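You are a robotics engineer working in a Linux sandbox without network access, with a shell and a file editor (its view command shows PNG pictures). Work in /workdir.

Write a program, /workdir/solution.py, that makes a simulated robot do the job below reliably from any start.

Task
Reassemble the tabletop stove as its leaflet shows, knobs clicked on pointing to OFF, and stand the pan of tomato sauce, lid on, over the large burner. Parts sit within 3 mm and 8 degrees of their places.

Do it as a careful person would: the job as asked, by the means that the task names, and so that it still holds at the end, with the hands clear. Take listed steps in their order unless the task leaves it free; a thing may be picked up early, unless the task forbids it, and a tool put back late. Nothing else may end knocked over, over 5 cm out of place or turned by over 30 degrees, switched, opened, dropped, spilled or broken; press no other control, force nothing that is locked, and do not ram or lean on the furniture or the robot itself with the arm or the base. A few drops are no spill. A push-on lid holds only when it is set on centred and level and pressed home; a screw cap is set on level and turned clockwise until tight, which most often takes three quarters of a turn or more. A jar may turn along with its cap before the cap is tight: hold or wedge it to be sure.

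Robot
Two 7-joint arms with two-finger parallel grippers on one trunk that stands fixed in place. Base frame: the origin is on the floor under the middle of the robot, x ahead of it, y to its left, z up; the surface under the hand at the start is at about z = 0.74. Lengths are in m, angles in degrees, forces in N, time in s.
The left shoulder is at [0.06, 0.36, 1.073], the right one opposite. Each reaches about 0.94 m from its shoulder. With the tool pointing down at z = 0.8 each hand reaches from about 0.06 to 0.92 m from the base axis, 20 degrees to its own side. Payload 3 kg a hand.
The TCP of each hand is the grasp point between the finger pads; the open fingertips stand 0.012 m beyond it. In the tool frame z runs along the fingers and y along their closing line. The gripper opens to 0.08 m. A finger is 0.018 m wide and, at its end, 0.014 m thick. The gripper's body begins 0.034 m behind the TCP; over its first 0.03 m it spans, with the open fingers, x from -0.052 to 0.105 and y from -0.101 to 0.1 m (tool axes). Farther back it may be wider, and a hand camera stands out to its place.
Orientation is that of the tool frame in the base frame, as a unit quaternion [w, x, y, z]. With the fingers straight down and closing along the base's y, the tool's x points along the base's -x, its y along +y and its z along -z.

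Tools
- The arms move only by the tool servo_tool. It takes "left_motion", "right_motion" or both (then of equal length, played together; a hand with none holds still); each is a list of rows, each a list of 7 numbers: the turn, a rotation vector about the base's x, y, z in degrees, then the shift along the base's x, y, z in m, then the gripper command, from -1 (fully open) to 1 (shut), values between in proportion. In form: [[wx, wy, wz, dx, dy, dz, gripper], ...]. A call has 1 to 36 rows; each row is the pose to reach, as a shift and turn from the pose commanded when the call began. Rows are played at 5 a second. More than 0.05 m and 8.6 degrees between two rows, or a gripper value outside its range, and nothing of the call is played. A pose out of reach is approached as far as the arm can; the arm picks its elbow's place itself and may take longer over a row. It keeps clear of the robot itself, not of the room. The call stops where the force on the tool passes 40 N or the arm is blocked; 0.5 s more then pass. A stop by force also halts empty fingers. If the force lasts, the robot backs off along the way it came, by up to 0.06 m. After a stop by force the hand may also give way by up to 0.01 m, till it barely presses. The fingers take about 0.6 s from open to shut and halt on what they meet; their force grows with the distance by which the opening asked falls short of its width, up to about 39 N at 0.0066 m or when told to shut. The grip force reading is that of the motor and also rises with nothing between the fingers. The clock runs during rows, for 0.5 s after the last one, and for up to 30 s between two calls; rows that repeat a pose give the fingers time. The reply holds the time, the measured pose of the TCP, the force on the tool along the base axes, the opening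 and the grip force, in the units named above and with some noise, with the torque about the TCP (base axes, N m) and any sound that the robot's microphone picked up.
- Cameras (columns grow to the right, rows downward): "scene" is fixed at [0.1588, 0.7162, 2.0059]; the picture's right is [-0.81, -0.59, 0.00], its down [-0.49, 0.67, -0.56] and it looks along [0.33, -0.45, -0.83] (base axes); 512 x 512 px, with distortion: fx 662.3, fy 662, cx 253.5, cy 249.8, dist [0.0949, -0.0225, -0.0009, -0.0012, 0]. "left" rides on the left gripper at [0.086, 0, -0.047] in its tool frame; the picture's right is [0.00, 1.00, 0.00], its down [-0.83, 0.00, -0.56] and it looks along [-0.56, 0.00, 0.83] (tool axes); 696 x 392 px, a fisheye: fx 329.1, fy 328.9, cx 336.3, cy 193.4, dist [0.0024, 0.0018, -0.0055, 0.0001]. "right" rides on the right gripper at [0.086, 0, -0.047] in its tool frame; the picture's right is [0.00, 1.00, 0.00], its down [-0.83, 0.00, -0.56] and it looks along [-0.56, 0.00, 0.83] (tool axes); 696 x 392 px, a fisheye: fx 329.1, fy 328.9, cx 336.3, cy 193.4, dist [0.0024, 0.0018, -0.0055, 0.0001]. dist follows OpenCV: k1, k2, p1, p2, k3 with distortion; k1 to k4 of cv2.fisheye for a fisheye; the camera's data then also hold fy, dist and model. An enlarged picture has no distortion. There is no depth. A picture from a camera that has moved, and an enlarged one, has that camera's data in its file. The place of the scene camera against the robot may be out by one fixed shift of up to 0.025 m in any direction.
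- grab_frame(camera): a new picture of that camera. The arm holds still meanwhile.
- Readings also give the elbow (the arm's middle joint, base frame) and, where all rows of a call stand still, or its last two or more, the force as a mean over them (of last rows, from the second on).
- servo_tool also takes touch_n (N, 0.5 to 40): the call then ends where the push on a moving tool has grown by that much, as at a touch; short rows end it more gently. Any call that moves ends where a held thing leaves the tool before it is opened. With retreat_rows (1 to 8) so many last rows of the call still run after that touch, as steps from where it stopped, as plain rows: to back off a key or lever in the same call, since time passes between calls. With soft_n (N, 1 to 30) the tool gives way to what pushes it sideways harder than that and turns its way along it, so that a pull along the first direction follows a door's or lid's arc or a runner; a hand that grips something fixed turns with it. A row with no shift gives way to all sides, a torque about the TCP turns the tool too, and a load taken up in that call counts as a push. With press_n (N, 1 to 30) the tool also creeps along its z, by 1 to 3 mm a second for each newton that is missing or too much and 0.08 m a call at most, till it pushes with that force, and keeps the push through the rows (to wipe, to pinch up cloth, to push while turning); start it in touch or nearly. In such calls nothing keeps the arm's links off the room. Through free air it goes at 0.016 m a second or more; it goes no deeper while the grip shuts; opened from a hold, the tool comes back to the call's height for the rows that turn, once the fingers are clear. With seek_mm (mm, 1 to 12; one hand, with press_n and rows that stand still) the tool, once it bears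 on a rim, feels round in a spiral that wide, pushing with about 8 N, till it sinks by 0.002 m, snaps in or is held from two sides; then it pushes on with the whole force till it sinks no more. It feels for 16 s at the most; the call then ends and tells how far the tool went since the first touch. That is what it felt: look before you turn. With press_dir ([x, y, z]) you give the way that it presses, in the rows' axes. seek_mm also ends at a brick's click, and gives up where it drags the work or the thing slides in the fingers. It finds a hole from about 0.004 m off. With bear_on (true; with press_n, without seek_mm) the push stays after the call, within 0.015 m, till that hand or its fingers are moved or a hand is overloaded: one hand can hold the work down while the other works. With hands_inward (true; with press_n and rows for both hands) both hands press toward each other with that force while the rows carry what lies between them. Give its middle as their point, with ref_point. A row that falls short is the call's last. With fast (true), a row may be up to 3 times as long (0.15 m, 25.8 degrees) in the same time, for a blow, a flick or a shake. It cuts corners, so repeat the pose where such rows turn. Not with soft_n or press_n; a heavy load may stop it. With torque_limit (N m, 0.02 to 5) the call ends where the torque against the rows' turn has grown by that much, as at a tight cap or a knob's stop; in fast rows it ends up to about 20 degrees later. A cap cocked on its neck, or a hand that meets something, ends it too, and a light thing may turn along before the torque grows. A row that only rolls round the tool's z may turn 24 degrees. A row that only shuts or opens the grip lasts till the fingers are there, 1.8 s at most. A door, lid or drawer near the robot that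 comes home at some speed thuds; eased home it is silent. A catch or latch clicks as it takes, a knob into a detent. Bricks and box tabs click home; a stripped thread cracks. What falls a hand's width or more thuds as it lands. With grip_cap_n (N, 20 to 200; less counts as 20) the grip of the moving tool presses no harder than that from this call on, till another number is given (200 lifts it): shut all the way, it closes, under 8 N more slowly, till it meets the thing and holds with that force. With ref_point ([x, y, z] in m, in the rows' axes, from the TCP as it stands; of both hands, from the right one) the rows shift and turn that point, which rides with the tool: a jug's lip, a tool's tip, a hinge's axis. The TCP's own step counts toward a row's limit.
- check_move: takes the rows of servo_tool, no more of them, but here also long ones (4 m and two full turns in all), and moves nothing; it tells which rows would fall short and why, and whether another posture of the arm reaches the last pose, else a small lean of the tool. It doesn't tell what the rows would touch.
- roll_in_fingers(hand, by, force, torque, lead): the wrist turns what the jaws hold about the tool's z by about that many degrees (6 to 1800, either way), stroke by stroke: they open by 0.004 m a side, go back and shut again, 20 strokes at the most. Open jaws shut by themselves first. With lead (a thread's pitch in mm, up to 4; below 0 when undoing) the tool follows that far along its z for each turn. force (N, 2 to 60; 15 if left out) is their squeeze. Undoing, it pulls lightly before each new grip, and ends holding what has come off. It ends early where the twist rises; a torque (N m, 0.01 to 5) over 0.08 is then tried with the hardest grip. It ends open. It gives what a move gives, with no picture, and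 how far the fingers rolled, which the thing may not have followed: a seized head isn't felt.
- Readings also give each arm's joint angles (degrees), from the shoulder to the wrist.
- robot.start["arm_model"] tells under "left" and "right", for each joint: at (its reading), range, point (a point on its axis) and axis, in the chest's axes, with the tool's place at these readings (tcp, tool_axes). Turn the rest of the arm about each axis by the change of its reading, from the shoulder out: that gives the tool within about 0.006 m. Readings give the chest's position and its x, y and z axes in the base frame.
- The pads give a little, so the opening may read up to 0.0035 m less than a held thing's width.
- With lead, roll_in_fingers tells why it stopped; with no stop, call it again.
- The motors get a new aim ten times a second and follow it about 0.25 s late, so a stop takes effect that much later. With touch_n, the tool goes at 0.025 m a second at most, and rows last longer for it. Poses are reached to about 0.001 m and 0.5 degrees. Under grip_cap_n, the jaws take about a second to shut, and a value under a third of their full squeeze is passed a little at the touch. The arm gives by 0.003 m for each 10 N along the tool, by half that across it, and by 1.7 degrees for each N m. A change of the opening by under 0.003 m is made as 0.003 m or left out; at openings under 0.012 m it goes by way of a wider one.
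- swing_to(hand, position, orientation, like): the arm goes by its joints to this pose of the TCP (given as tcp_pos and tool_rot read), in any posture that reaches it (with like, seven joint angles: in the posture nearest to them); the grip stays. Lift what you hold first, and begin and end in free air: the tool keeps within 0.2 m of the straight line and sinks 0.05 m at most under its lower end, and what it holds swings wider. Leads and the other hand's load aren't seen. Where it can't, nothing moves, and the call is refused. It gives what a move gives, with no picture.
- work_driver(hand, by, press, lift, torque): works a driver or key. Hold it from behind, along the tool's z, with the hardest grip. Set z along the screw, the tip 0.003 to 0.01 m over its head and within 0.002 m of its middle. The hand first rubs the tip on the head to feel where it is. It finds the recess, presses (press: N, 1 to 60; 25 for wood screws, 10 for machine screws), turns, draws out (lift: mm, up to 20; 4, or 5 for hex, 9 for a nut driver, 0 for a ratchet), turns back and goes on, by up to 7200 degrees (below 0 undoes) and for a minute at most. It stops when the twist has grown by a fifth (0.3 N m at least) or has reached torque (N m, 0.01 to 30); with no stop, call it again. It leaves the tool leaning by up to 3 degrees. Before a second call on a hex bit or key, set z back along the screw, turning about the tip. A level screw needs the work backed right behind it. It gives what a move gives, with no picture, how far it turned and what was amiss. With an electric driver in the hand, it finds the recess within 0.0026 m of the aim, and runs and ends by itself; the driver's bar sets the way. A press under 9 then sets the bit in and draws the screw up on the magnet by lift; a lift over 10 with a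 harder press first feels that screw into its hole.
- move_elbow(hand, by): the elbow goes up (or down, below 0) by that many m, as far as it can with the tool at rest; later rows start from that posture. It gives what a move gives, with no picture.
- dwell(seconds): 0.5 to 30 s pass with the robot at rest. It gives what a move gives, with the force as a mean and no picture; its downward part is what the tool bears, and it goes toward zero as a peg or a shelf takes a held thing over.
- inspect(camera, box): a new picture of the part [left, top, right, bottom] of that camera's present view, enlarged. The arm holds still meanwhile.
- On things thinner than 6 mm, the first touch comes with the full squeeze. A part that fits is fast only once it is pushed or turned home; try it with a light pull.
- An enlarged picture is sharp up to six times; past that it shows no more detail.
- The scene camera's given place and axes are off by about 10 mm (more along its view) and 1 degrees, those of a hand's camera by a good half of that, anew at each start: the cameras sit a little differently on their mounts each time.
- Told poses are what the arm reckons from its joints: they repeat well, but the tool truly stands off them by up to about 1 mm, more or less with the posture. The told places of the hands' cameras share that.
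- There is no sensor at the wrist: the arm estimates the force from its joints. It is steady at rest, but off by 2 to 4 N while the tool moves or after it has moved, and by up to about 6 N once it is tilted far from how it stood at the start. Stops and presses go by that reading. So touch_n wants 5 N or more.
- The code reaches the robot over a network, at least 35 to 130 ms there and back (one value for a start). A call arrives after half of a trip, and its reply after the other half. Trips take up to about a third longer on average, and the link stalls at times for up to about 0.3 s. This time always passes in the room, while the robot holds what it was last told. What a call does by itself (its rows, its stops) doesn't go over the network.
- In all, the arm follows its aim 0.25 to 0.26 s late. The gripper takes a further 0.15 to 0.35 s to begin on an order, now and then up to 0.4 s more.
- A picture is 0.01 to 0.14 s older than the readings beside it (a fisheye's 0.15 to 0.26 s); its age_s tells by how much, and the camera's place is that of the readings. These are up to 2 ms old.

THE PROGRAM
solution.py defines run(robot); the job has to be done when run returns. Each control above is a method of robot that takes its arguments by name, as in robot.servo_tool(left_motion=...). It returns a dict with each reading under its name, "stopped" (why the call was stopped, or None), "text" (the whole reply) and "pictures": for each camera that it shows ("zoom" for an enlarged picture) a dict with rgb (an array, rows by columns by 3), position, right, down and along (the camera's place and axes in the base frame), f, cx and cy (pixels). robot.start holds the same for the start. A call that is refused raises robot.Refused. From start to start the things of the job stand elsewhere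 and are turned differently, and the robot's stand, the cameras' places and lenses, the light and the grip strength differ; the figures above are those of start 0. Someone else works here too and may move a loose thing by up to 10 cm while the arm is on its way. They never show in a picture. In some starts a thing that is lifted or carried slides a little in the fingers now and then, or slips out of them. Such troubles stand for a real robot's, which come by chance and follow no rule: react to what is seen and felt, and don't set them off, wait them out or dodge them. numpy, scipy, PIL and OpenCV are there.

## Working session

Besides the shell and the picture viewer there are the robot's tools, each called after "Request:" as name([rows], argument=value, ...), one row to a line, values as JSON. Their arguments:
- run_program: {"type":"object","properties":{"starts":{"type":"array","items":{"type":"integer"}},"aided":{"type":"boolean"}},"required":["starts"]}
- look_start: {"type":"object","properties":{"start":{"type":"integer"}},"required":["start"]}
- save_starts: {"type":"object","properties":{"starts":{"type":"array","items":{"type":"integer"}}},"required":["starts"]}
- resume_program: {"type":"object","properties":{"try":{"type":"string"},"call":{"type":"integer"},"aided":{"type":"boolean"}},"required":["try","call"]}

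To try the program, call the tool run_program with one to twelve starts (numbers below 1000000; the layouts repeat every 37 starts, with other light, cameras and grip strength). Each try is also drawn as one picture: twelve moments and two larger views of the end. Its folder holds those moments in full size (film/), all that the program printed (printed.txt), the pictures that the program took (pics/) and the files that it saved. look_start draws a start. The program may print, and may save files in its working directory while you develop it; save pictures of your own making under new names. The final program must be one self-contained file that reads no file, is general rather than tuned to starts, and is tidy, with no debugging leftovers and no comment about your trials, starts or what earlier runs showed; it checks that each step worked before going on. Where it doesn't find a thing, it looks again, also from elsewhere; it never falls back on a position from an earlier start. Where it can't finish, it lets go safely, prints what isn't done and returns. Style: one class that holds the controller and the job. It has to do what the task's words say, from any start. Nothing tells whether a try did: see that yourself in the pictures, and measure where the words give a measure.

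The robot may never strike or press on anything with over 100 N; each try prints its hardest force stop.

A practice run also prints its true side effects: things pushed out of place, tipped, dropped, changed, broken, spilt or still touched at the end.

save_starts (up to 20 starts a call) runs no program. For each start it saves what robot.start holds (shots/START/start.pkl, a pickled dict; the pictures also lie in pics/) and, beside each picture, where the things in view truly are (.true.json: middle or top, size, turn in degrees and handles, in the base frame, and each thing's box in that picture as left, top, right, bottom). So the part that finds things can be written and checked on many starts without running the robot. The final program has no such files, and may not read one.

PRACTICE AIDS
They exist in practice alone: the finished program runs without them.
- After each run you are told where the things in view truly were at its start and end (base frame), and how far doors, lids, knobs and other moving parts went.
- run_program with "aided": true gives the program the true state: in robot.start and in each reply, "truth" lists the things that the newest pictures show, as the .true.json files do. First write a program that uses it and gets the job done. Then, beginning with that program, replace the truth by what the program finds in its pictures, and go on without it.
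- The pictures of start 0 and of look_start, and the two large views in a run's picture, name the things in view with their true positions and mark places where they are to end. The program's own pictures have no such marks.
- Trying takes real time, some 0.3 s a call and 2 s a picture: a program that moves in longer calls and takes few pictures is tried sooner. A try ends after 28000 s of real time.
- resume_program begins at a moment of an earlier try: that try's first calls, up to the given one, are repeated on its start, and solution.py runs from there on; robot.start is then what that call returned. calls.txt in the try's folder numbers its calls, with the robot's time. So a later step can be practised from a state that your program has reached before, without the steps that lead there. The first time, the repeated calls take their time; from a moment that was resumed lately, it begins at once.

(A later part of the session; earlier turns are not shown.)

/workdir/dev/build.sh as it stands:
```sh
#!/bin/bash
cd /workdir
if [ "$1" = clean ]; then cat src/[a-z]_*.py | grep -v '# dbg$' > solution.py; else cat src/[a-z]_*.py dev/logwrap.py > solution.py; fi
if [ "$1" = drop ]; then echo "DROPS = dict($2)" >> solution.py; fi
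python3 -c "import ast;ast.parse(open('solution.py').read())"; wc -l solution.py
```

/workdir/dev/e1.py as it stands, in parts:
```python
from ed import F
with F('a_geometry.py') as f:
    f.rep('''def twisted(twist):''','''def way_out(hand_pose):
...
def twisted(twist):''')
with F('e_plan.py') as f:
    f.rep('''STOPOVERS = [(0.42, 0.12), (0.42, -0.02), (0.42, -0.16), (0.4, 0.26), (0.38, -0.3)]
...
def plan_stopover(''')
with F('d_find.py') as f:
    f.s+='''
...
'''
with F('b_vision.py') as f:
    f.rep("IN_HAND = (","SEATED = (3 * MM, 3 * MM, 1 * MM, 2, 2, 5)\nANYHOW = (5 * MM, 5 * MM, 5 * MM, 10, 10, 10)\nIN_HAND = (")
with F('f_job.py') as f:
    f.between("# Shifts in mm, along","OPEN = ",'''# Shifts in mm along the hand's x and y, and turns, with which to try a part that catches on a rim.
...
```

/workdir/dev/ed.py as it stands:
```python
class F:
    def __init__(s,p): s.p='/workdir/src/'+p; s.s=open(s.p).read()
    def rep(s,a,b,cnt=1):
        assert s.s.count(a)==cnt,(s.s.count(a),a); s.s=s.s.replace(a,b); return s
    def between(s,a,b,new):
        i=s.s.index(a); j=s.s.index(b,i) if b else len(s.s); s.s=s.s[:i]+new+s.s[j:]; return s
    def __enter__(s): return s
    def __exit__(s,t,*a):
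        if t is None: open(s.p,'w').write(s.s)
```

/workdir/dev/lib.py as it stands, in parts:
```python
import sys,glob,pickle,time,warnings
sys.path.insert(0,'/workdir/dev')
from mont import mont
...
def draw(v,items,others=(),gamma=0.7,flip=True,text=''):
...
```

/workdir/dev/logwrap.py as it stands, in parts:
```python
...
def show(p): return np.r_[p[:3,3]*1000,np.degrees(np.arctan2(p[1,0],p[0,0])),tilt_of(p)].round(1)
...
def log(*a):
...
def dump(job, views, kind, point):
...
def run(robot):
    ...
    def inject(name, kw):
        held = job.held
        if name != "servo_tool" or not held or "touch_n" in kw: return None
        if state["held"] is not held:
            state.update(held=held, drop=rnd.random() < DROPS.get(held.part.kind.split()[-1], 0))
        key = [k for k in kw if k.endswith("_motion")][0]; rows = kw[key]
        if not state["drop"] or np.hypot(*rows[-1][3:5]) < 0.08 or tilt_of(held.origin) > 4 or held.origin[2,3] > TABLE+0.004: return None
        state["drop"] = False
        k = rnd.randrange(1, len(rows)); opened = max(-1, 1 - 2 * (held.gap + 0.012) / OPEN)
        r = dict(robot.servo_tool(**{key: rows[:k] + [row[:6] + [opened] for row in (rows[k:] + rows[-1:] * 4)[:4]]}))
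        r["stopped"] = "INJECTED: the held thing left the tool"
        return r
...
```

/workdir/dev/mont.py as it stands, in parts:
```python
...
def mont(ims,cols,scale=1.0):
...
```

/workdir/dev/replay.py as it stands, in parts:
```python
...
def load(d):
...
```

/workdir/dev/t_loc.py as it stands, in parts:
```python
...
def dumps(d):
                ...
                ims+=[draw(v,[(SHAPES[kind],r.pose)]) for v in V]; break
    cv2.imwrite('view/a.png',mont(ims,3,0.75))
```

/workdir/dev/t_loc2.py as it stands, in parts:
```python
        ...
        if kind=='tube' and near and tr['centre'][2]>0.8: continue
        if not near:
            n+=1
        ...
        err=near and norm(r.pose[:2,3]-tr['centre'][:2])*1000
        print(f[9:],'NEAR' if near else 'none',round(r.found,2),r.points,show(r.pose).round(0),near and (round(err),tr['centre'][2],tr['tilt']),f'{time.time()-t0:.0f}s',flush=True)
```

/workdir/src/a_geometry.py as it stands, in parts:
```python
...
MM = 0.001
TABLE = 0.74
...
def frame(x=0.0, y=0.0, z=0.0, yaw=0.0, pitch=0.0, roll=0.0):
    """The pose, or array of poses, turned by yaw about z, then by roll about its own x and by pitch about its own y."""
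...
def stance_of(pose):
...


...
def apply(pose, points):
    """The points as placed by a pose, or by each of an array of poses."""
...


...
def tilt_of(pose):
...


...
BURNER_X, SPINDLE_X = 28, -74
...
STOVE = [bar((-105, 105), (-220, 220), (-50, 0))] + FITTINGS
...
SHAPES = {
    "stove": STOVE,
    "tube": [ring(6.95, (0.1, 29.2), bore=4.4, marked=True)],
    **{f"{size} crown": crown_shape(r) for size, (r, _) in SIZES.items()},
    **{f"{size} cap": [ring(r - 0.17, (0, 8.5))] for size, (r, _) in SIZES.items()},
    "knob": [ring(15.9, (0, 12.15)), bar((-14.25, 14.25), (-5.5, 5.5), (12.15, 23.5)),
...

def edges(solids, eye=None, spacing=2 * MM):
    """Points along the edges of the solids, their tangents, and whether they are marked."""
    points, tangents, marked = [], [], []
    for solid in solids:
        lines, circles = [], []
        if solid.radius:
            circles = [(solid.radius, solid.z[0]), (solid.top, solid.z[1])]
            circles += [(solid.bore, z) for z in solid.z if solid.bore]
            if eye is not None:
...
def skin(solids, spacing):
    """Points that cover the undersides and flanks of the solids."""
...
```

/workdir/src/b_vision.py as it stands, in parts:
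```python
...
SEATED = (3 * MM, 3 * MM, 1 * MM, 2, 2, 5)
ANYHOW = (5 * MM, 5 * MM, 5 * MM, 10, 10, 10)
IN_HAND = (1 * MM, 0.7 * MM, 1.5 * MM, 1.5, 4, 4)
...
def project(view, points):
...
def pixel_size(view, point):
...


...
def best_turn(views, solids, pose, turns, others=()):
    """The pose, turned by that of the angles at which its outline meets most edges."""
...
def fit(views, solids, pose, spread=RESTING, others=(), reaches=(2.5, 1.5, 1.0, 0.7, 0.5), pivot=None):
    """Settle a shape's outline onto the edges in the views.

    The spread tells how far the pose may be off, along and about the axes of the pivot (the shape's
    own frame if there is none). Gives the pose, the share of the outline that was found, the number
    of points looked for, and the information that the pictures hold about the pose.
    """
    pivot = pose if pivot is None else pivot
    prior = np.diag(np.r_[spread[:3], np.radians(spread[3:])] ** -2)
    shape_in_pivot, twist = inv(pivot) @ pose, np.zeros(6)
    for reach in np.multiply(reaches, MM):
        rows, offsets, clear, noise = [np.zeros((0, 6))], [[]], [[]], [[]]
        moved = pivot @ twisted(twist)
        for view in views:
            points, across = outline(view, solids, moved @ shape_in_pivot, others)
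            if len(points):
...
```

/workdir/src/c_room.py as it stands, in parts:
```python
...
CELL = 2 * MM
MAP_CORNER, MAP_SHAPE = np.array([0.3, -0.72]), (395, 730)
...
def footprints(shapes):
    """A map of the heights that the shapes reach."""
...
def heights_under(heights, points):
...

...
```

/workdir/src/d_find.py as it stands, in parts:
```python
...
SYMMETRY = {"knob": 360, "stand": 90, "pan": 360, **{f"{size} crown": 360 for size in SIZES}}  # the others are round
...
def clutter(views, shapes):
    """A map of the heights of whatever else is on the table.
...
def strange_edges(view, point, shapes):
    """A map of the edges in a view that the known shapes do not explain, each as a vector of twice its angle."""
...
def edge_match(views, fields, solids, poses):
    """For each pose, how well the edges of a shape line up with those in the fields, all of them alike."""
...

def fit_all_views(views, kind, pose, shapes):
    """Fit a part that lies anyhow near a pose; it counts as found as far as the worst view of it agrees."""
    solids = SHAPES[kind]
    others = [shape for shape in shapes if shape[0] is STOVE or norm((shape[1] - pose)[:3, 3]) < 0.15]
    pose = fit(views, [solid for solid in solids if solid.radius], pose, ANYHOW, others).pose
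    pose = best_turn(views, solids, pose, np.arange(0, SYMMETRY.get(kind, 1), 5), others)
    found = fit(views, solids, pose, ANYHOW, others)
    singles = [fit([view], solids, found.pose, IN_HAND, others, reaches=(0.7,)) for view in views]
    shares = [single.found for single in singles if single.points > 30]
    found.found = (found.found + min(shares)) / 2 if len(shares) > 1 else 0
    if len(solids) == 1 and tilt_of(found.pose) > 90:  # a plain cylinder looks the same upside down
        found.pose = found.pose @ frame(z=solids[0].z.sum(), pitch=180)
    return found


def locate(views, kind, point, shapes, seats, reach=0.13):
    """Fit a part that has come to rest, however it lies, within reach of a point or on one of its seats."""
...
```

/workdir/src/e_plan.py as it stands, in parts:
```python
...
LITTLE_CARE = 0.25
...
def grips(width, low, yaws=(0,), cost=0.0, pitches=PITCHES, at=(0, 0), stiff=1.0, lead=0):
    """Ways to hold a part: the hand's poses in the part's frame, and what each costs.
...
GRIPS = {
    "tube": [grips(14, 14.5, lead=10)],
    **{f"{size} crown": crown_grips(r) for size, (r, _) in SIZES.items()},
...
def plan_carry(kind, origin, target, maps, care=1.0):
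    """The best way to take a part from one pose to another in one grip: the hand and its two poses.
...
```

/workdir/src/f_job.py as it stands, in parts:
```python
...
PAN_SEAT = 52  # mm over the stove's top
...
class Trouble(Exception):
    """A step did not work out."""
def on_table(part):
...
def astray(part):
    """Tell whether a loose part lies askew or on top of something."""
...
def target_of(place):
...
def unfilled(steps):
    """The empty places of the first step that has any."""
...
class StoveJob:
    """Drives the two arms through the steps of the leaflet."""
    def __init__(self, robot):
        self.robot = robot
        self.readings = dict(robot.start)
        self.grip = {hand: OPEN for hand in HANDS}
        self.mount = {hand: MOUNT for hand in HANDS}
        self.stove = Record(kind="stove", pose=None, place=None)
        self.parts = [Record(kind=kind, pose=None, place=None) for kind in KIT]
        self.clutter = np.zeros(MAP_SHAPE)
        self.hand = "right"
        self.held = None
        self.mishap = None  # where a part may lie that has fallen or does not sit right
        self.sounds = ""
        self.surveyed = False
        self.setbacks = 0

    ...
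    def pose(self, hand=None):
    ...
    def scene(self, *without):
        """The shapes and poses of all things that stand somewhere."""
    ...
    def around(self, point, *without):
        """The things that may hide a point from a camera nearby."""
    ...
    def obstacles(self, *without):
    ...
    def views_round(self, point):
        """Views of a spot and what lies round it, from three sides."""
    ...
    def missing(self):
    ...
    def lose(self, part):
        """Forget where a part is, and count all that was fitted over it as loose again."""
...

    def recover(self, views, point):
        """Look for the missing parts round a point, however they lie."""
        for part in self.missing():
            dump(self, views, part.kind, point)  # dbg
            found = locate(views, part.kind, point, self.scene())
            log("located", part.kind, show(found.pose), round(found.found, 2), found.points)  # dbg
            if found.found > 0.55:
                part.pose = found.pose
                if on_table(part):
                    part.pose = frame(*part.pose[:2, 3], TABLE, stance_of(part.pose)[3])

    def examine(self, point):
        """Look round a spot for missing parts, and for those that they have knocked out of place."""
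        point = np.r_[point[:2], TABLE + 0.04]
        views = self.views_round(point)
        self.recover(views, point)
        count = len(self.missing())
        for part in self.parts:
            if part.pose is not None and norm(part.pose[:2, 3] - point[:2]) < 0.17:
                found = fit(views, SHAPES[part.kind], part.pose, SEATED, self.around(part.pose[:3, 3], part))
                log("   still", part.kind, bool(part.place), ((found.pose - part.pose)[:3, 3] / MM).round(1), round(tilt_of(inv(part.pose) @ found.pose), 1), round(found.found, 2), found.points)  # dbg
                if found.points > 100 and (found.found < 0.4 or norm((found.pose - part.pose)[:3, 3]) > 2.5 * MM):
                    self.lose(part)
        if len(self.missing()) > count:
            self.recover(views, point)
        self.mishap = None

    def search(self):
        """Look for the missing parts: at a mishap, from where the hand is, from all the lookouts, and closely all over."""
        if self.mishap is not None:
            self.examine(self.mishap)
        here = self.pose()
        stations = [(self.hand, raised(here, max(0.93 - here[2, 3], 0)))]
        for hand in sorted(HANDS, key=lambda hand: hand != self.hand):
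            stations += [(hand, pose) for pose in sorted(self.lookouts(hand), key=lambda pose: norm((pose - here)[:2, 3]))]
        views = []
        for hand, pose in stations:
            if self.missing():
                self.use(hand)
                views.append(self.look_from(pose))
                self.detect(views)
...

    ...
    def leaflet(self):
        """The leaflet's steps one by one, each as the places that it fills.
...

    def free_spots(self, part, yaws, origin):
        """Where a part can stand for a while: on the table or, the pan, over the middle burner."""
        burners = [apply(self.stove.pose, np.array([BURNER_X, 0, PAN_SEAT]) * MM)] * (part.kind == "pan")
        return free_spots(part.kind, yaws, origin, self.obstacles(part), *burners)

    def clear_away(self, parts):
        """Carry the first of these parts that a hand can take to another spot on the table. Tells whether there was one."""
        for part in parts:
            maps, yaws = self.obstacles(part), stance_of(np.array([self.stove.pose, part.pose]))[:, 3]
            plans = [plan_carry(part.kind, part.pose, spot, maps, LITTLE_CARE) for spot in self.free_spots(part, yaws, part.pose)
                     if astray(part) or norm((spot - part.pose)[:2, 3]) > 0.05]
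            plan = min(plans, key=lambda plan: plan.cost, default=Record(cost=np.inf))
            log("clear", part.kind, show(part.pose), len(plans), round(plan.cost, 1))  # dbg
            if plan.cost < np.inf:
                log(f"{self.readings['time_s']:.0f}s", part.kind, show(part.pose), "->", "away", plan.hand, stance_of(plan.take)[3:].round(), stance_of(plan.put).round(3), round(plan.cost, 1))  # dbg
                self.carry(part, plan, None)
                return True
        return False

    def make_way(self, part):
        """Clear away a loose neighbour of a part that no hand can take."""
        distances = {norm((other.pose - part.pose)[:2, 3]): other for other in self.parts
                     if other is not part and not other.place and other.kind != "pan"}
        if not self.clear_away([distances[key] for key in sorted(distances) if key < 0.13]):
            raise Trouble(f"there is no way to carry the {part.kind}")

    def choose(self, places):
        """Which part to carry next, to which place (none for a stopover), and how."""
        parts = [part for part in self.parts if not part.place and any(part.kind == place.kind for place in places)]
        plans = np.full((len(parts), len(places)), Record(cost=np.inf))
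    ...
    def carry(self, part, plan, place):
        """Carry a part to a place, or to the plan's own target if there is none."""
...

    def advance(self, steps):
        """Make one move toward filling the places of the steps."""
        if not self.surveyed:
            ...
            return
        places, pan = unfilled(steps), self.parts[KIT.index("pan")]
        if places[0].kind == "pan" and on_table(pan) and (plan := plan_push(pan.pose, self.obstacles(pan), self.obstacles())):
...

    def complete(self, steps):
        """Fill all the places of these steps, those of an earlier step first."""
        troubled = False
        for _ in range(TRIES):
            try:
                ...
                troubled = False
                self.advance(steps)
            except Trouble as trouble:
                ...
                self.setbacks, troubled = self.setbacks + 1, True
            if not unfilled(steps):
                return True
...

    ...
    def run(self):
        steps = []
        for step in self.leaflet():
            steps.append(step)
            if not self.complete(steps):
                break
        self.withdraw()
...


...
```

```bash
cat /tmp/a1 /tmp/a2 | cut -c1-150
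```

```text
start101/loc_119_largecrown.pkl NEAR 0.68 1045 [733. 331. 740.   3.   1.] (5, 0.749, 0) 23s
start101/loc_204_mediumcrown.pkl NEAR 0.73 901 [ 710.  300.  740. -167.    0.] (5, 0.749, 0) 24s
start101/loc_222_mediumcrown.pkl NEAR 0.69 907 [668.  88. 790. -80.   0.] (5, 0.799, 0) 24s
start101/loc_239_mediumcrown.pkl NEAR 0.77 877 [566. 119. 740. -58.   0.] (5, 0.749, 0) 27s
start101/loc_272_mediumcrown.pkl NEAR 0.75 894 [420. 179. 740.   3.   0.] (5, 0.749, 0) 19s
start101/loc_291_mediumcrown.pkl NEAR 0.59 883 [568. -58. 790.   1.   0.] (4, 0.799, 0) 25s
start101/loc_363_mediumcrown.pkl NEAR 0.38 866 [ 623. -124.  806.    5.    1.] (5, 0.815, 0) 22s
start101/loc_363_mediumcap.pkl NEAR 0.92 271 [ 623. -124.  821. -121.    0.] (1, 0.826, 0) 7s
start101/loc_388_mediumcrown.pkl none 0.88 225 [ 623. -125.  807.    4.    1.] False 21s
start101/loc_394_mediumcrown.pkl NEAR 0.86 284 [ 622. -124.  806.    6.    0.] (4, 0.815, 0) 24s
start101/loc_401_mediumcrown.pkl none 0.74 167 [669.  45. 755.  76. 114.] False 20s
start101/loc_401_tube.pkl none 0.52 245 [860. -33. 742. -50.  63.] False 6s
start101/loc_409_tube.pkl none 0.53 245 [ 876. -335.  741.  101.   65.] False 6s
start101/loc_409_mediumcrown.pkl none 0.43 512 [ 859. -334.  778.  -87.  116.] False 20s
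start101/loc_488_mediumcrown.pkl NEAR 0.86 288 [ 622. -125.  806.    5.    1.] (5, 0.815, 0) 24s
start101/loc_553_mediumcrown.pkl NEAR 0.86 286 [ 623. -125.  807.    5.    1.] (5, 0.815, 0) 24s
start101/loc_631_mediumcrown.pkl NEAR 0.73 281 [ 622. -124.  806.    7.    0.] (5, 0.815, 0) 24s
start101/loc_696_mediumcrown.pkl NEAR 0.86 284 [ 623. -125.  806.    5.    1.] (5, 0.815, 0) 24s
start101/loc_771_mediumcrown.pkl NEAR 0.84 278 [ 623. -124.  806.    6.    0.] (5, 0.815, 0) 22s
start101/loc_837_mediumcrown.pkl NEAR 0.86 293 [ 622. -125.  806.    6.    1.] (5, 0.815, 0) 24s
start103/loc_128_largecrown.pkl NEAR 0.77 1020 [721. 295. 745.  17.   8.] (4, 0.753, 8) 27s
start103/loc_234_smallcrown.pkl NEAR 0.76 701 [430. -46. 740.  -2.   0.] (4, 0.749, 0) 18s
start103/loc_275_smallcap.pkl NEAR 0.94 222 [ 676. -261.  822.    0.    1.] (0, 0.826, 0) 6s
start103/loc_287_smallcap.pkl none 0.41 144 [ 758. -298.  755. -119.   79.] False 5s
start103/loc_312_smallcap.pkl NEAR 0.92 222 [ 676. -260.  822.    0.    1.] (1, 0.826, 0) 6s
start103/loc_320_smallcap.pkl none 0.49 247 [884.  12. 751. -57.  44.] False 6s
start103/loc_329_smallcap.pkl none 0.47 191 [ 835. -557.  781.  124.   62.] False 5s
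start105/loc_136_largecrown.pkl NEAR 0.75 1048 [668. 376. 741. -10.   0.] (4, 0.749, 0) 23s
start105/loc_228_smallcrown.pkl NEAR 0.63 742 [ 545. -139.  790.   -3.    0.] (5, 0.799, 0) 23s
start105/loc_283_mediumcap.pkl NEAR 0.88 264 [ 724. -151.  790.   55.    1.] (1, 0.795, 0) 7s
start105/loc_319_smallcap.pkl NEAR 0.92 179 [ 765. -278.  740.  -60.    2.] (0, 0.745, 0) 6s
start105/loc_337_smallcap.pkl NEAR 0.83 193 [ 692. -257.  794.    0.    1.] (1, 0.799, 0) 7s
start105/loc_523_stand.pkl NEAR 0.94 1466 [759. 222. 741. -85.   0.] (1, 0.766, 0) 15s
start102/loc_75_tube.pkl NEAR 0.88 243 [ 773.   10.  740. -138.    0.] (1, 0.755, 0) 7s
start102/loc_223_smallcap.pkl NEAR 0.45 225 [ 855. -218.  757. -152.   46.] (196, 0.828, 9) 7s
start102/loc_248_smallcrown.pkl NEAR 0.36 726 [ 664. -241.  806.    3.    3.] (5, 0.815, 0) 20s
start102/loc_254_tube.pkl none 0.35 244 [ 818. -574.  783.  166.   43.] False 5s
start102/loc_254_smallcrown.pkl none 0.35 543 [ 826. -533.  778.  147.   49.] False 20s
start102/loc_261_smallcrown.pkl NEAR 0.44 768 [ 661. -239.  818.   15.    8.] (3, 0.815, 0) 23s
start102/loc_261_tube.pkl none 0.33 245 [ 660. -240.  811.  122.   38.] False 6s
start102/loc_268_smallcrown.pkl none 0.29 544 [ 486. -378.  749.   28.   67.] False 21s
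start102/loc_268_tube.pkl none 0.29 212 [ 625. -340.  769.  150.   43.] False 6s
start102/loc_345_smallcrown.pkl NEAR 0.44 767 [ 661. -239.  818.   15.    8.] (3, 0.815, 0) 22s
start102/loc_351_smallcrown.pkl NEAR 0.41 721 [ 664. -241.  806.    3.    1.] (5, 0.815, 0) 21s
start102/loc_396_smallcrown.pkl NEAR 0.41 444 [ 853. -164.  746.  160.   68.] (208, 0.815, 0) 19s
start102/loc_409_smallcrown.pkl NEAR 0.43 769 [ 661. -238.  817.   15.    8.] (3, 0.815, 0) 22s
start102/loc_483_smallcrown.pkl NEAR 0.44 666 [ 662. -239.  818. -179.    8.] (4, 0.815, 0) 23s
start102/loc_489_smallcrown.pkl NEAR 0.42 717 [ 664. -241.  805.    3.    3.] (5, 0.815, 0) 21s
start102/loc_534_smallcrown.pkl NEAR 0.42 718 [ 663. -240.  805.    3.    1.] (5, 0.815, 0) 21s
start102/loc_546_smallcrown.pkl NEAR 0.46 759 [ 664. -241.  806.    2.    3.] (5, 0.815, 0) 21s
start102/loc_623_smallcrown.pkl NEAR 0.44 766 [ 661. -238.  818.   18.    8.] (3, 0.815, 0) 23s
start102/loc_629_smallcrown.pkl NEAR 0.41 718 [ 664. -240.  805.    3.    0.] (5, 0.815, 0) 22s
start102/loc_674_smallcrown.pkl NEAR 0.41 719 [ 663. -241.  806.    3.    1.] (4, 0.815, 0) 22s
start102/loc_686_smallcrown.pkl NEAR 0.45 758 [ 664. -241.  806.    3.    3.] (5, 0.815, 0) 20s
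start102/loc_760_smallcrown.pkl NEAR 0.44 764 [ 661. -238.  817.    6.    8.] (3, 0.815, 0) 22s
start102/loc_766_smallcrown.pkl NEAR 0.4 723 [ 663. -240.  806.    3.    1.] (5, 0.815, 0) 21s
start102/loc_811_smallcrown.pkl NEAR 0.42 431 [ 877. -273.  757. -112.  113.] (220, 0.815, 0) 20s
start102/loc_824_smallcrown.pkl NEAR 0.45 764 [ 662. -238.  817.    6.    8.] (4, 0.815, 0) 22s
start102/loc_900_smallcrown.pkl NEAR 0.45 655 [ 661. -239.  817. -175.    8.] (3, 0.815, 0) 22s
start102/loc_906_smallcrown.pkl NEAR 0.4 716 [ 663. -240.  806.    3.    0.] (5, 0.815, 0) 20s
start102/loc_951_smallcrown.pkl NEAR 0.41 464 [ 878. -284.  753. -129.  129.] (223, 0.815, 0) 21s
start102/loc_963_smallcrown.pkl NEAR 0.43 760 [ 664. -241.  806.    3.    2.] (5, 0.815, 0) 20s
start102/loc_1037_smallcrown.pkl NEAR 0.44 767 [ 662. -238.  818.   15.    8.] (4, 0.815, 0) 22s
```

```bash
cd /workdir; kill -- -$(cat /tmp/bash_jobs.1000/d5607d1bab1b/pid); cat > /tmp/t1.py <<'EOF'
import sys; sys.path.insert(0,'/workdir/dev')
from t_loc import *
for f,V,kind,point,shapes,L in dumps('runs/017_start102'):
    if f.endswith('223_smallcap.pkl'): break
print([t for t in L[222][2]['truth'] if 'small' in t['name']])
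best=[]
rng=np.random.default_rng(0)
for k in range(30):
    P=frame(0.661+rng.normal(0,.003),-0.239+rng.normal(0,.003),0.823+rng.normal(0,.002),0,rng.normal(0,7),rng.normal(0,7))
    r=fit_all_views(V,kind,P,shapes); best.append(r)
best.sort(key=lambda r:-r.found)
for r in best[:8]: print(show(r.pose),round(r.found,2),r.points)
r=best[0]
F=[strange_edges(v,point,shapes) for v in V]
for b in (2.5,1.2,0.5):
    G=[cv2.GaussianBlur(f,(0,0),b*MM/pixel_size(v,point)) for v,f in zip(V,F)]
    print(b,edge_match(V,G,SHAPES[kind],np.array([r.pose,locate(V,kind,point,shapes,[]).pose])))
ims=[]
for v,f in zip(V,F):
    c=project(v,r.pose[:3,3]).astype(int); im=draw(v,[(SHAPES[kind],r.pose)],flip=False); e=np.uint8(norm(f,axis=-1)*255)[...,None].repeat(3,2)
    ims+=[cv2.resize(x[c[1]-80:c[1]+80,c[0]-80:c[0]+80],None,fx=3,fy=3)[::-1,::-1].copy() for x in (im,e)]
cv2.imwrite('view/a.png',mont(ims[::2]+ims[1::2],3,0.8))
EOF
python3 /tmp/t1.py
```

```text
[{'name': 'small burner crown', 'centre': [0.659, -0.241, 0.815], 'size': [0.04, 0.049, 0.019], 'yaw': -87.0, 'tilt': 0, 'foot_top_z': [0.806, 0.825]}, {'name': 'small flame cap', 'centre': [0.66, -0.238, 0.828], 'size': [0.04, 0.04, 0.01], 'yaw': -64.0, 'tilt': 9, 'foot_top_z': [0.819, 0.837]}, {'name': 'small sauce pan', 'centre': [0.877, -0.5, 0.762], 'size': [0.251, 0.142, 0.045], 'yaw': -122.0, 'tilt': 0, 'foot_top_z': [0.74, 0.785]}]
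[ 660.76 -237.63  823.19    1.09    9.22] 0.89 222
[ 660.76 -237.63  823.19    1.02    9.22] 0.89 222
[ 660.76 -237.63  823.19    0.87    9.22] 0.89 222
[ 660.76 -237.63  823.19    1.26    9.22] 0.89 222
[ 660.75 -237.64  823.19    0.72    9.2 ] 0.88 222
[ 660.76 -237.64  823.19    0.63    9.24] 0.88 222
[ 660.76 -237.64  823.19    0.54    9.25] 0.88 222
[ 660.76 -237.64  823.19    0.55    9.25] 0.88 222
2.5 [1.02  1.555]
1.2 [1.289 1.707]
0.5 [1.506 1.81 ]
```

View /workdir/view/a.png

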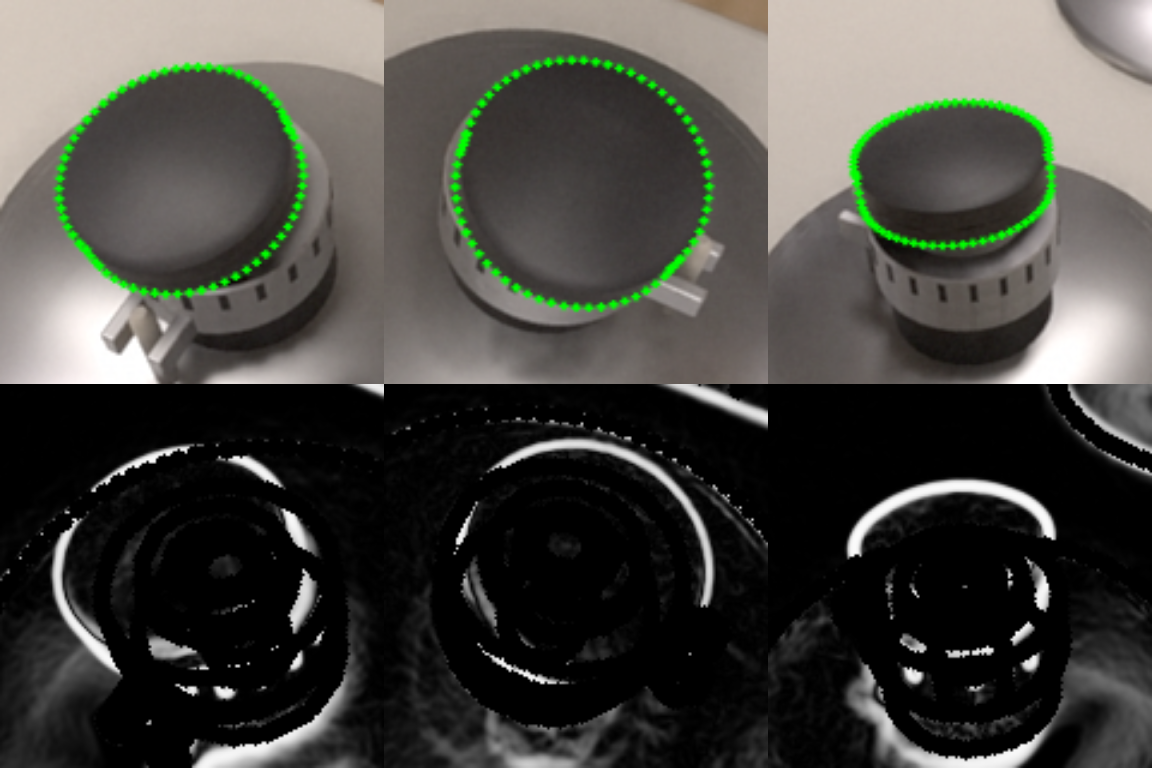

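```bash
cd /workdir/dev; python3 - <<'EOF'
from ed import F
with F('d_find.py') as f:
    f.between('def fit_all_views(',None,'''def fit_anyhow(views, kind, poses, shapes):
    """Fit a part that lies near one of these poses; it counts as found as far as the worst view of it agrees."""
    solids, body = SHAPES[kind], [solid for solid in SHAPES[kind] if solid.radius]

    def others(pose):
        return [shape for shape in shapes if shape[0] is STOVE or norm((shape[1] - pose)[:3, 3]) < 0.15]

    def agreement(solids, pose):
        singles = [fit([view], solids, pose, IN_HAND, others(pose), reaches=(0.7,)) for view in views]
        shares = [single.found for single in singles if single.points > 30]
        return (np.mean(shares) + min(shares)) / 2 if len(shares) > 1 else 0

    poses = [fit(views, body, pose, ANYHOW, others(pose)).pose for pose in poses]
    pose = max(poses, key=lambda pose: agreement(body, pose))
    if len(solids) == 1 and tilt_of(pose) > 90:  # a plain cylinder looks the same upside down
        pose = pose @ frame(z=solids[0].z.sum(), pitch=180)
    pose = best_turn(views, solids, pose, np.arange(0, SYMMETRY.get(kind, 1), 5), others(pose))
    pose = fit(views, solids, pose, ANYHOW, others(pose)).pose
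    return Record(pose=pose, found=agreement(solids, pose))


def locate(views, kind, point, shapes, seats, reach=0.13):
    """Fit a part that has come to rest, however it lies, within reach of a point or on one of its seats."""
    solids, random = SHAPES[kind], np.random.default_rng(0)
    heights, points = np.maximum(footprints(shapes), TABLE), skin(solids, 0.015)
    steps, size = np.array([4, 3, 2.5, 2, 1.5, 1.2, 1, 0.8]) * MM, np.ptp(points, axis=0).max() / 2
    sharp = [strange_edges(view, point, shapes) for view in views]
    fields = [[cv2.GaussianBlur(field, (0, 0), 0.6 * step / pixel_size(view, point)) for view, field in zip(views, sharp)]
              for step in steps]

    def dropped(middle, reach, count, tilt):
        x, y = middle[:2, None] + random.uniform(-reach, reach, (2, count))
        poses = frame(x, y, 0, random.uniform(0, 360, count), random.normal(0, tilt, count)) @ frame(yaw=random.uniform(0, 360, count))
        placed = apply(poses, points)
        poses[:, 2, 3] = (heights_under(heights, placed) - placed[..., 2]).max(1)
        return poses[np.argsort(-edge_match(views, fields[0], solids, poses))[:40]]

    def shaken(poses):
        for step, blurred in zip(steps, fields):
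            shakes = random.normal(0, step, (6, len(poses), 30)) * np.r_[0, np.ones(29)]
            tries = poses[:, None] @ frame(*shakes[:3], *np.degrees(shakes[3:] / size))
            score = edge_match(views, blurred, solids, tries.reshape(-1, 4, 4)).reshape(-1, 30)
            poses = tries[np.arange(len(poses)), score.argmax(1)][np.argsort(-score.max(1))[:int(0.72 * len(poses))]]
        return poses[:8]

    groups = [shaken(np.vstack([dropped(point, reach, 10000, tilt) for tilt in (0, 10, 15, 20, 30, 40, 60, 90)]))]
    groups += [[seat, *shaken(np.vstack([dropped(seat[:3, 3], 0.02, 1000, tilt) for tilt in (5, 20)]))] for seat in seats]
    return max((fit_anyhow(views, kind, poses, shapes) for poses in groups), key=lambda found: found.found)
''')
EOF
cd /workdir; sed -i 's/round(r.found,2),r.points,/round(r.found,2),/' dev/t_loc2.py; sed -i "s/        if not near:/        if near and 'crown' in kind and tr['centre'][2]>0.812 and '104' not in d: continue\n        if not near:/" dev/t_loc2.py
(python3 dev/t_loc2.py 4 runs/017_start10{1,3,5} > /tmp/a1 2>&1 & python3 dev/t_loc2.py 4 runs/017_start10{2,4,6} > /tmp/a2 2>&1; wait); cat /tmp/a1 /tmp/a2 | cut -c6-120
```

```text
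101/loc_119_largecrown.pkl NEAR 0.71 [733. 331. 740.   3.   0.] (5, 0.749, 0) 9s
101/loc_204_mediumcrown.pkl NEAR 0.74 [ 710.  300.  740. -167.    0.] (5, 0.749, 0) 10s
101/loc_222_mediumcrown.pkl NEAR 0.69 [668.  88. 790. -80.   0.] (5, 0.799, 0) 8s
101/loc_239_mediumcrown.pkl NEAR 0.77 [566. 119. 740. -58.   0.] (5, 0.749, 0) 9s
101/loc_272_mediumcrown.pkl NEAR 0.76 [420. 179. 740.   3.   0.] (5, 0.749, 0) 8s
101/loc_291_mediumcrown.pkl NEAR 0.57 [568. -58. 790.   6.   0.] (4, 0.799, 0) 11s
101/loc_363_mediumcap.pkl NEAR 0.94 [ 623. -124.  821.  143.    0.] (1, 0.826, 0) 8s
101/loc_388_mediumcrown.pkl none 0.89 [ 623. -125.  807.    4.    1.] False 10s
101/loc_401_mediumcrown.pkl none 0.29 [706.  22. 800.  33.  66.] False 9s
101/loc_401_tube.pkl none 0.51 [860. -33. 742. 128.  63.] False 6s
101/loc_409_tube.pkl none 0.49 [ 878. -332.  736.  168.   64.] False 5s
103/loc_128_largecrown.pkl NEAR 0.77 [721. 295. 745.  17.   8.] (4, 0.753, 8) 9s
103/loc_234_smallcrown.pkl NEAR 0.76 [430. -46. 740.  -2.   0.] (4, 0.749, 0) 7s
103/loc_275_smallcap.pkl NEAR 0.96 [ 676. -261.  822.  160.    1.] (0, 0.826, 0) 7s
103/loc_287_smallcap.pkl none 0.4 [ 759. -269.  756.  -58.   80.] False 6s
103/loc_312_smallcap.pkl NEAR 0.93 [ 676. -260.  822.  -56.    1.] (1, 0.826, 0) 6s
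103/loc_320_smallcap.pkl none 0.47 [888.  45. 760.   9.  44.] False 5s
103/loc_329_smallcap.pkl none 0.51 [ 836. -551.  781.   37.   62.] False 5s
105/loc_136_largecrown.pkl NEAR 0.76 [668. 376. 741. -10.   0.] (4, 0.749, 0) 9s
105/loc_228_smallcrown.pkl NEAR 0.63 [ 545. -139.  790.   -3.    0.] (5, 0.799, 0) 10s
105/loc_283_mediumcap.pkl NEAR 0.9 [ 724. -151.  790.   60.    1.] (1, 0.795, 0) 7s
105/loc_319_smallcap.pkl NEAR 0.93 [ 765. -278.  740.  -73.    2.] (0, 0.745, 0) 7s
105/loc_337_smallcap.pkl NEAR 0.84 [ 692. -257.  794. -134.    1.] (1, 0.799, 0) 6s
105/loc_523_stand.pkl NEAR 0.94 [759. 222. 741.  95.   0.] (1, 0.766, 0) 8s
105/loc_612_lid.pkl NEAR 0.72 [ 674. -149.  843.   -0.    0.] (0, 0.861, 0) 12s
105/loc_642_lid.pkl NEAR 0.8 [ 487. -144.  770.    5.   27.] (9, 0.787, 27) 7s
105/loc_675_lid.pkl NEAR 0.83 [ 670. -113.  851.  139.   29.] (199, 0.788, 28) 8s
105/loc_694_lid.pkl NEAR 0.81 [400.  42. 741.  -4.   0.] (1, 0.759, 0) 6s
102/loc_75_tube.pkl NEAR 0.89 [773.  10. 740. -50.   0.] (1, 0.755, 0) 7s
102/loc_223_smallcap.pkl NEAR 0.89 [ 661. -238.  823.  159.    9.] (1, 0.828, 9) 7s
102/loc_254_tube.pkl none 0.3 [ 819. -577.  781.  -99.   42.] False 6s
102/loc_254_smallcrown.pkl none 0.32 [ 807. -563.  777.  136.   52.] False 7s
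102/loc_261_tube.pkl none 0.3 [ 659. -241.  812.   26.   42.] False 7s
102/loc_268_smallcrown.pkl none 0.31 [ 486. -378.  748. -118.   67.] False 8s
104/loc_98_tube.pkl NEAR 0.88 [ 832.   44.  741. -168.    1.] (1, 0.755, 0) 5s
104/loc_138_mediumcrown.pkl NEAR 0.77 [631. -95. 807.  -1.   0.] (5, 0.815, 0) 10s
104/loc_162_mediumcrown.pkl NEAR 0.39 [852. -34. 750. 123.  67.] (234, 0.815, 0) 7s
104/loc_168_mediumcrown.pkl NEAR 0.79 [631. -94. 807.  -2.   0.] (5, 0.815, 0) 12s
104/loc_175_mediumcrown.pkl NEAR 0.4 [ 886. -267.  769.  178.   80.] (312, 0.815, 0) 7s
104/loc_183_mediumcrown.pkl none 0.43 [643. 144. 757.  -6.  62.] False 8s
104/loc_191_mediumcrown.pkl NEAR 0.82 [630. -94. 806.  -1.   1.] (4, 0.815, 0) 11s
104/loc_199_mediumcrown.pkl none 0.37 [602. 138. 804. 117. 119.] False 8s
104/loc_207_mediumcrown.pkl none 0.47 [ 662. -334.  757.   -4.   60.] False 9s
106/loc_117_largecrown.pkl NEAR 0.81 [698. 273. 746.  -4.  10.] (5, 0.754, 10) 8s
106/loc_188_mediumcrown.pkl NEAR 0.71 [ 511. -127.  741.   -4.    0.] (5, 0.749, 0) 11s
106/loc_226_smallcrown.pkl NEAR 0.74 [446. 100. 740.  48.   1.] (4, 0.749, 0) 8s
106/loc_245_smallcrown.pkl NEAR 0.8 [ 660. -245.  802.    6.   23.] (7, 0.809, 23) 11s
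106/loc_315_mediumcap.pkl NEAR 0.95 [ 674. -125.  821.   73.    1.] (1, 0.826, 0) 7s
106/loc_342_mediumcap.pkl NEAR 0.95 [ 675. -125.  821. -162.    1.] (1, 0.826, 0) 6s
106/loc_350_tube.pkl none 0.53 [863. -32. 741. 128.  64.] False 6s
106/loc_397_mediumcrown.pkl none 0.66 [ 675. -125.  805.   43.    5.] False 12s
106/loc_405_mediumcrown.pkl none 0.34 [ 615. -331.  808.  169.   61.] False 7s
106/loc_413_mediumcrown.pkl none 0.36 [ 523. -111.  771.   91.   86.] False 7s
```

```bash
cd /workdir/dev; python3 - <<'EOF'
from ed import F
with F('a_geometry.py') as f:
    f.rep('''def edges(solids, eye=None''','''def upended(solid, pose):
    """The other pose in which a plain cylinder fills the same room."""
    return pose @ frame(z=solid.z.sum(), pitch=180)


def edges(solids, eye=None''')
with F('b_vision.py') as f:
    f.rep('''    The spread tells how far the pose may be off, along and about the axes of the pivot (the shape's
    own frame if there is none). Gives''','''    The spread tells how far the pose may be off, along and about the axes of the pivot (level ones
    at the shape if there is none). Gives''')
    f.rep("pivot = pose if pivot is None else pivot","pivot = frame(*pose[:3, 3]) if pivot is None else pivot")
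with F('d_find.py') as f:
    f.rep('''    if len(solids) == 1 and tilt_of(pose) > 90:  # a plain cylinder looks the same upside down
        pose = pose @ frame(z=solids[0].z.sum(), pitch=180)
''','''    if len(solids) == 1 and tilt_of(pose) > 90:
        pose = upended(*solids, pose)
''')
with F('e_plan.py') as f:
    f.rep('''"tube": [grips(14, 14.5, lead=10)],''','''"tube": [grips(14, 14.5, lead=10), grips(14, 12, cost=30, pitches=(64, 67, 70))],''')
with F('f_job.py') as f:
    f.rep('''        self.clutter = np.zeros(MAP_SHAPE)
''','''        self.steps = []  # the places of each step that has been begun
        self.clutter = np.zeros(MAP_SHAPE)
''')
    f.between('    def recover(','    def search(','''    def recover(self, views, point):
        """Look for the missing parts round a point, however they lie; those that are fitted last come first."""
        for part in self.missing()[::-1]:
            seats = [target_of(place) for step in self.steps for place in step
                     if place.kind == part.kind and not place.part and place.base.pose is not None]
            dump(self, views, part.kind, point)  # dbg
            found = locate(views, part.kind, point, self.scene(), [seat for seat in seats if norm(seat[:3, 3] - point) < 0.2])
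            log("located", part.kind, show(found.pose), round(found.found, 2))  # dbg
            if found.found > (0.52 if "crown" in part.kind else 0.62):
                part.pose = found.pose
                if on_table(part):
                    part.pose = frame(*part.pose[:2, 3], TABLE, stance_of(part.pose)[3])

    def examine(self, spot):
        """Look round a spot for the missing parts and, once there are none, for any that have been knocked out of place."""
        point = np.r_[spot[:2], TABLE + 0.04]
        views = self.views_round(point)
        self.recover(views, point)
        if self.missing():
            return
        if spot is self.mishap:
            self.mishap = None
        for part in self.parts[::-1]:
            if norm(part.pose[:2, 3] - point[:2]) < 0.17:
                found = fit(views, SHAPES[part.kind], part.pose, SEATED, self.around(part.pose[:3, 3], part))
                log("   still", part.kind, bool(part.place), ((found.pose - part.pose)[:3, 3] / MM).round(1), round(tilt_of(inv(part.pose) @ found.pose), 1), round(found.found, 2), found.points)  # dbg
                moved = found.found > 0.5 and norm((found.pose - part.pose)[:3, 3]) > 2.5 * MM
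                if found.points > 100 and (moved or found.found < 0.3):
                    self.lose(part)
                    self.recover(views, point)
                    if self.missing():
                        return

''')
    f.between('    def free_spots(self','    def make_way(','''    def free_spots(self, part, yaws, origin):
        """Where a part can stand for a while.

        That is on the table; for the pan also over the middle burner, and for a tube that has fallen
        over at a corner of the stove, where the hand has room to lean.
        """
        others = [(BURNER_X, 0, PAN_SEAT)] * (part.kind == "pan")
        if part.kind == "tube" and tilt_of(origin) > 45:
            others = list(product((-85, 85), (-200, 200), [0]))
        return free_spots(part.kind, yaws, origin, self.obstacles(part), *(apply(self.stove.pose, np.multiply(at, MM)) for at in others))

    def clear_away(self, parts):
        """Carry the first of these parts that a hand can take to another free spot. Tells whether there was one."""
        for part in parts:
            maps, yaws = self.obstacles(part), stance_of(np.array([self.stove.pose, part.pose]))[:, 3]
            poses = [part.pose, upended(*SHAPES["tube"], part.pose)] if part.kind == "tube" else [part.pose]
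            spots = [spot for spot in self.free_spots(part, yaws if part.kind in SYMMETRY else [0], part.pose)
                     if astray(part) or norm((spot - part.pose)[:2, 3]) > 0.05]
            plans = [plan_carry(part.kind, pose, spot, maps, LITTLE_CARE) for pose, spot in product(poses, spots)]
            plan = min(plans, key=lambda plan: plan.cost, default=Record(cost=np.inf))
            log("clear", part.kind, show(part.pose), len(plans), round(plan.cost, 1))  # dbg
            if plan.cost < np.inf:
                log(f"{self.readings['time_s']:.0f}s", part.kind, show(part.pose), "->", "away", plan.hand, stance_of(plan.take)[3:].round(), stance_of(plan.put).round(3), round(plan.cost, 1))  # dbg
                part.pose = plan.origin
                self.carry(part, plan, None)
                return True
        return False

''')
    f.rep('''            raise Trouble(f"there is no way to carry the {part.kind}")''','''            if astray(part):
                self.lose(part)
            raise Trouble(f"there is no way to carry the {part.kind}")''')
    f.rep('''    def advance(self, steps):
        """Make one move toward filling the places of the steps."""''','''    def advance(self):
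        """Make one move toward filling the places of the steps that have been begun."""''')
    f.rep("places, pan = unfilled(steps), ","places, pan = unfilled(self.steps), ")
    f.rep('''    def complete(self, steps):
        """Fill all the places of these steps, those of an earlier step first."""
        troubled = False
''','''    def complete(self, step):
        """Fill the places of a step, and first any of an earlier step that have become empty."""
        self.steps.append(step)
        troubled = False
''')
    f.rep("self.advance(steps)","self.advance()")
    f.rep("if not unfilled(steps):","if not unfilled(self.steps):")
    f.rep('''        steps = []
        for step in self.leaflet():
            steps.append(step)
            if not self.complete(steps):
''','''        for step in self.leaflet():
            if not self.complete(step):
''')
EOF
cd /workdir; cat dev/t_smoke.py | head -40
```

```text
from replay import *
import replay
# smoke test of locate on an old picture pair
st,L=load('runs/015_start20')
V=[view_at(L,i,'left',MOUNT) for i in (130,)]
t0=time.time(); f=locate(V,'large crown',np.array([0.72,0.15,0.78]),[]); print(show(f.pose),f.found,time.time()-t0)
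print([ (t['centre'],t['tilt']) for t in L[129][2]['truth'] if 'large burner' in t['name']])
maps=relief([],np.zeros(MAP_SHAPE)); t0=time.time(); print(free_spots('stand',[0,10],frame(0.6,0.3,TABLE),maps)[:,:3,3],time.time()-t0)
for k in GRIPS: t0=time.time(); p=plan_carry(k,frame(0.6,0.2,TABLE),frame(0.6,0,0.8),maps); print(k,p.cost,round(time.time()-t0,2))
```

```bash
cd /workdir; cat > dev/t_lying.py <<'EOF'
from t_loc import *
import builtins
for f,V,kind,point,shapes,L in dumps('runs/017_start102'): break
D=pickle.load(open(f,'rb'))
class R: start={}; Refused=Exception
job=StoveJob(R); job.stove.pose=D['things'][0][1]
for k,p in D['things'][1:]: [q for q in job.parts if q.kind==k and q.pose is None][0].pose=p
job.clutter[int((0.87-.3)/CELL):, int((-0.3+.72)/CELL):int((0.1+.72)/CELL)]=0.2
job.readings={'time_s':0}
tube=job.missing()[0]; rng=np.random.default_rng(1)
job.carry=lambda *a:None
def log(*a): 
    if a[0]!='clear': print('   ',*a[5:])
def dump(*a): pass
for k in range(16):
    x,y=rng.uniform(0.45,0.84),rng.uniform(-0.3,0.15)
    h=max(heights_under(footprints(job.scene(tube)),np.array([x,y])),TABLE)
    if h>0.792: continue
    tube.pose=frame(x,y,h+0.007,rng.uniform(0,360),90)@frame(z=-0.0146,yaw=rng.uniform(0,360))
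    t0=time.time(); print(show(tube.pose),round(np.degrees(np.arctan2(tube.pose[1,2],tube.pose[0,2])))); ok=job.clear_away([tube]); print('   ',ok,round(time.time()-t0))
EOF
python3 dev/t_lying.py
```

```text
[640.6  116.22 747.   -38.1   90.  ] 52Traceback (most recent call last):
  File "/workdir/dev/t_lying.py", line 20, in <module>
    t0=time.time(); print(show(tube.pose),round(np.degrees(np.arctan2(tube.pose[1,2],tube.pose[0,2])))); ok=job.clear_away([tube]); print('   ',ok,round(time.time()-t0))
                                                                                                            ~~~~~~~~~~~~~~^^^^^^^^
  File "/workdir/src/f_job.py", line 601, in clear_away
    log("clear", part.kind, show(part.pose), len(plans), round(plan.cost, 1))  # dbg
    ^^^
NameError: name 'log' is not defined
```

```bash
cd /workdir; sed -i 's/^def dump(\*a): pass/import lib; lib.log=log/' dev/t_lying.py; python3 dev/t_lying.py
```

```text
[640.6  116.22 747.   -38.1   90.  ] 52
    False 6
[564.77 -96.61 797.46  27.97  90.  ] -62
    right [118. -26.   3.] [  0.53    0.105   0.816 130.     64.      0.   ] 11.0
    True 5
[750.88 -70.64 747.    28.7   90.  ] 119
    False 5
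[ 558.53 -106.82  797.46  138.26   90.  ] 48
    left [-132.  -20.   -5.] [   0.527    0.091    0.815 -150.      70.       0.   ] 11.4
    True 6
[ 529.31 -167.36  797.46    0.13   90.  ] -90
    left [ 90. -26. -31.] [  0.544  -0.301   0.816 170.     64.      0.   ] 10.2
    True 6
[ 625.05  144.82  747.   -103.8    90.  ] -14
    False 6
[ 653.31 -187.76  797.46  -32.17   90.  ] 58
    left [-122.  -23.    1.] [  0.544  -0.303   0.815 180.     67.      0.   ] 11.9
    True 7
[704.23  59.02 798.94 130.68  90.  ] -139
    False 6
[ 479.57  -65.82  747.   -104.64   90.  ] 165
    right [-15. -20. -12.] [  0.562  -0.311   0.815 -50.     70.      0.   ] 10.6
    True 6
[712.3   91.73 797.46 -56.54  90.  ] -147
    left [-147.  -26.    4.] [   0.528    0.092    0.816 -150.      64.       0.   ] 10.9
    True 6
[792.12 -69.73 755.5   93.92  90.  ] -176
    False 7
[513.63  82.17 747.   155.98  90.  ] -114
    False 7
[519.47  47.44 797.46 158.88  90.  ] 69
    left [-111.  -26.    1.] [   0.53     0.089    0.816 -130.      64.       0.   ] 10.2
    True 6
[773.12  97.8  747.    45.55  90.  ] -44
    False 5
```

```bash
cd /workdir; sed -i 's/k = rnd.randrange(1, len(rows));/k = rnd.randrange(0, max(1, min(7, len(rows) - 3)));/' dev/logwrap.py; sed -i 's/r\["stopped"\] = "INJECTED: the held thing left the tool"/r["stopped"] = "INJECTED the held thing left the tool"/' dev/logwrap.py; dev/build.sh drop "tube=0.3,crown=0.1,cap=0.1,knob=0.3,stand=0.3,lid=0.3"; cp -r src bak/v5_src
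```

```text
1688 solution.py
```

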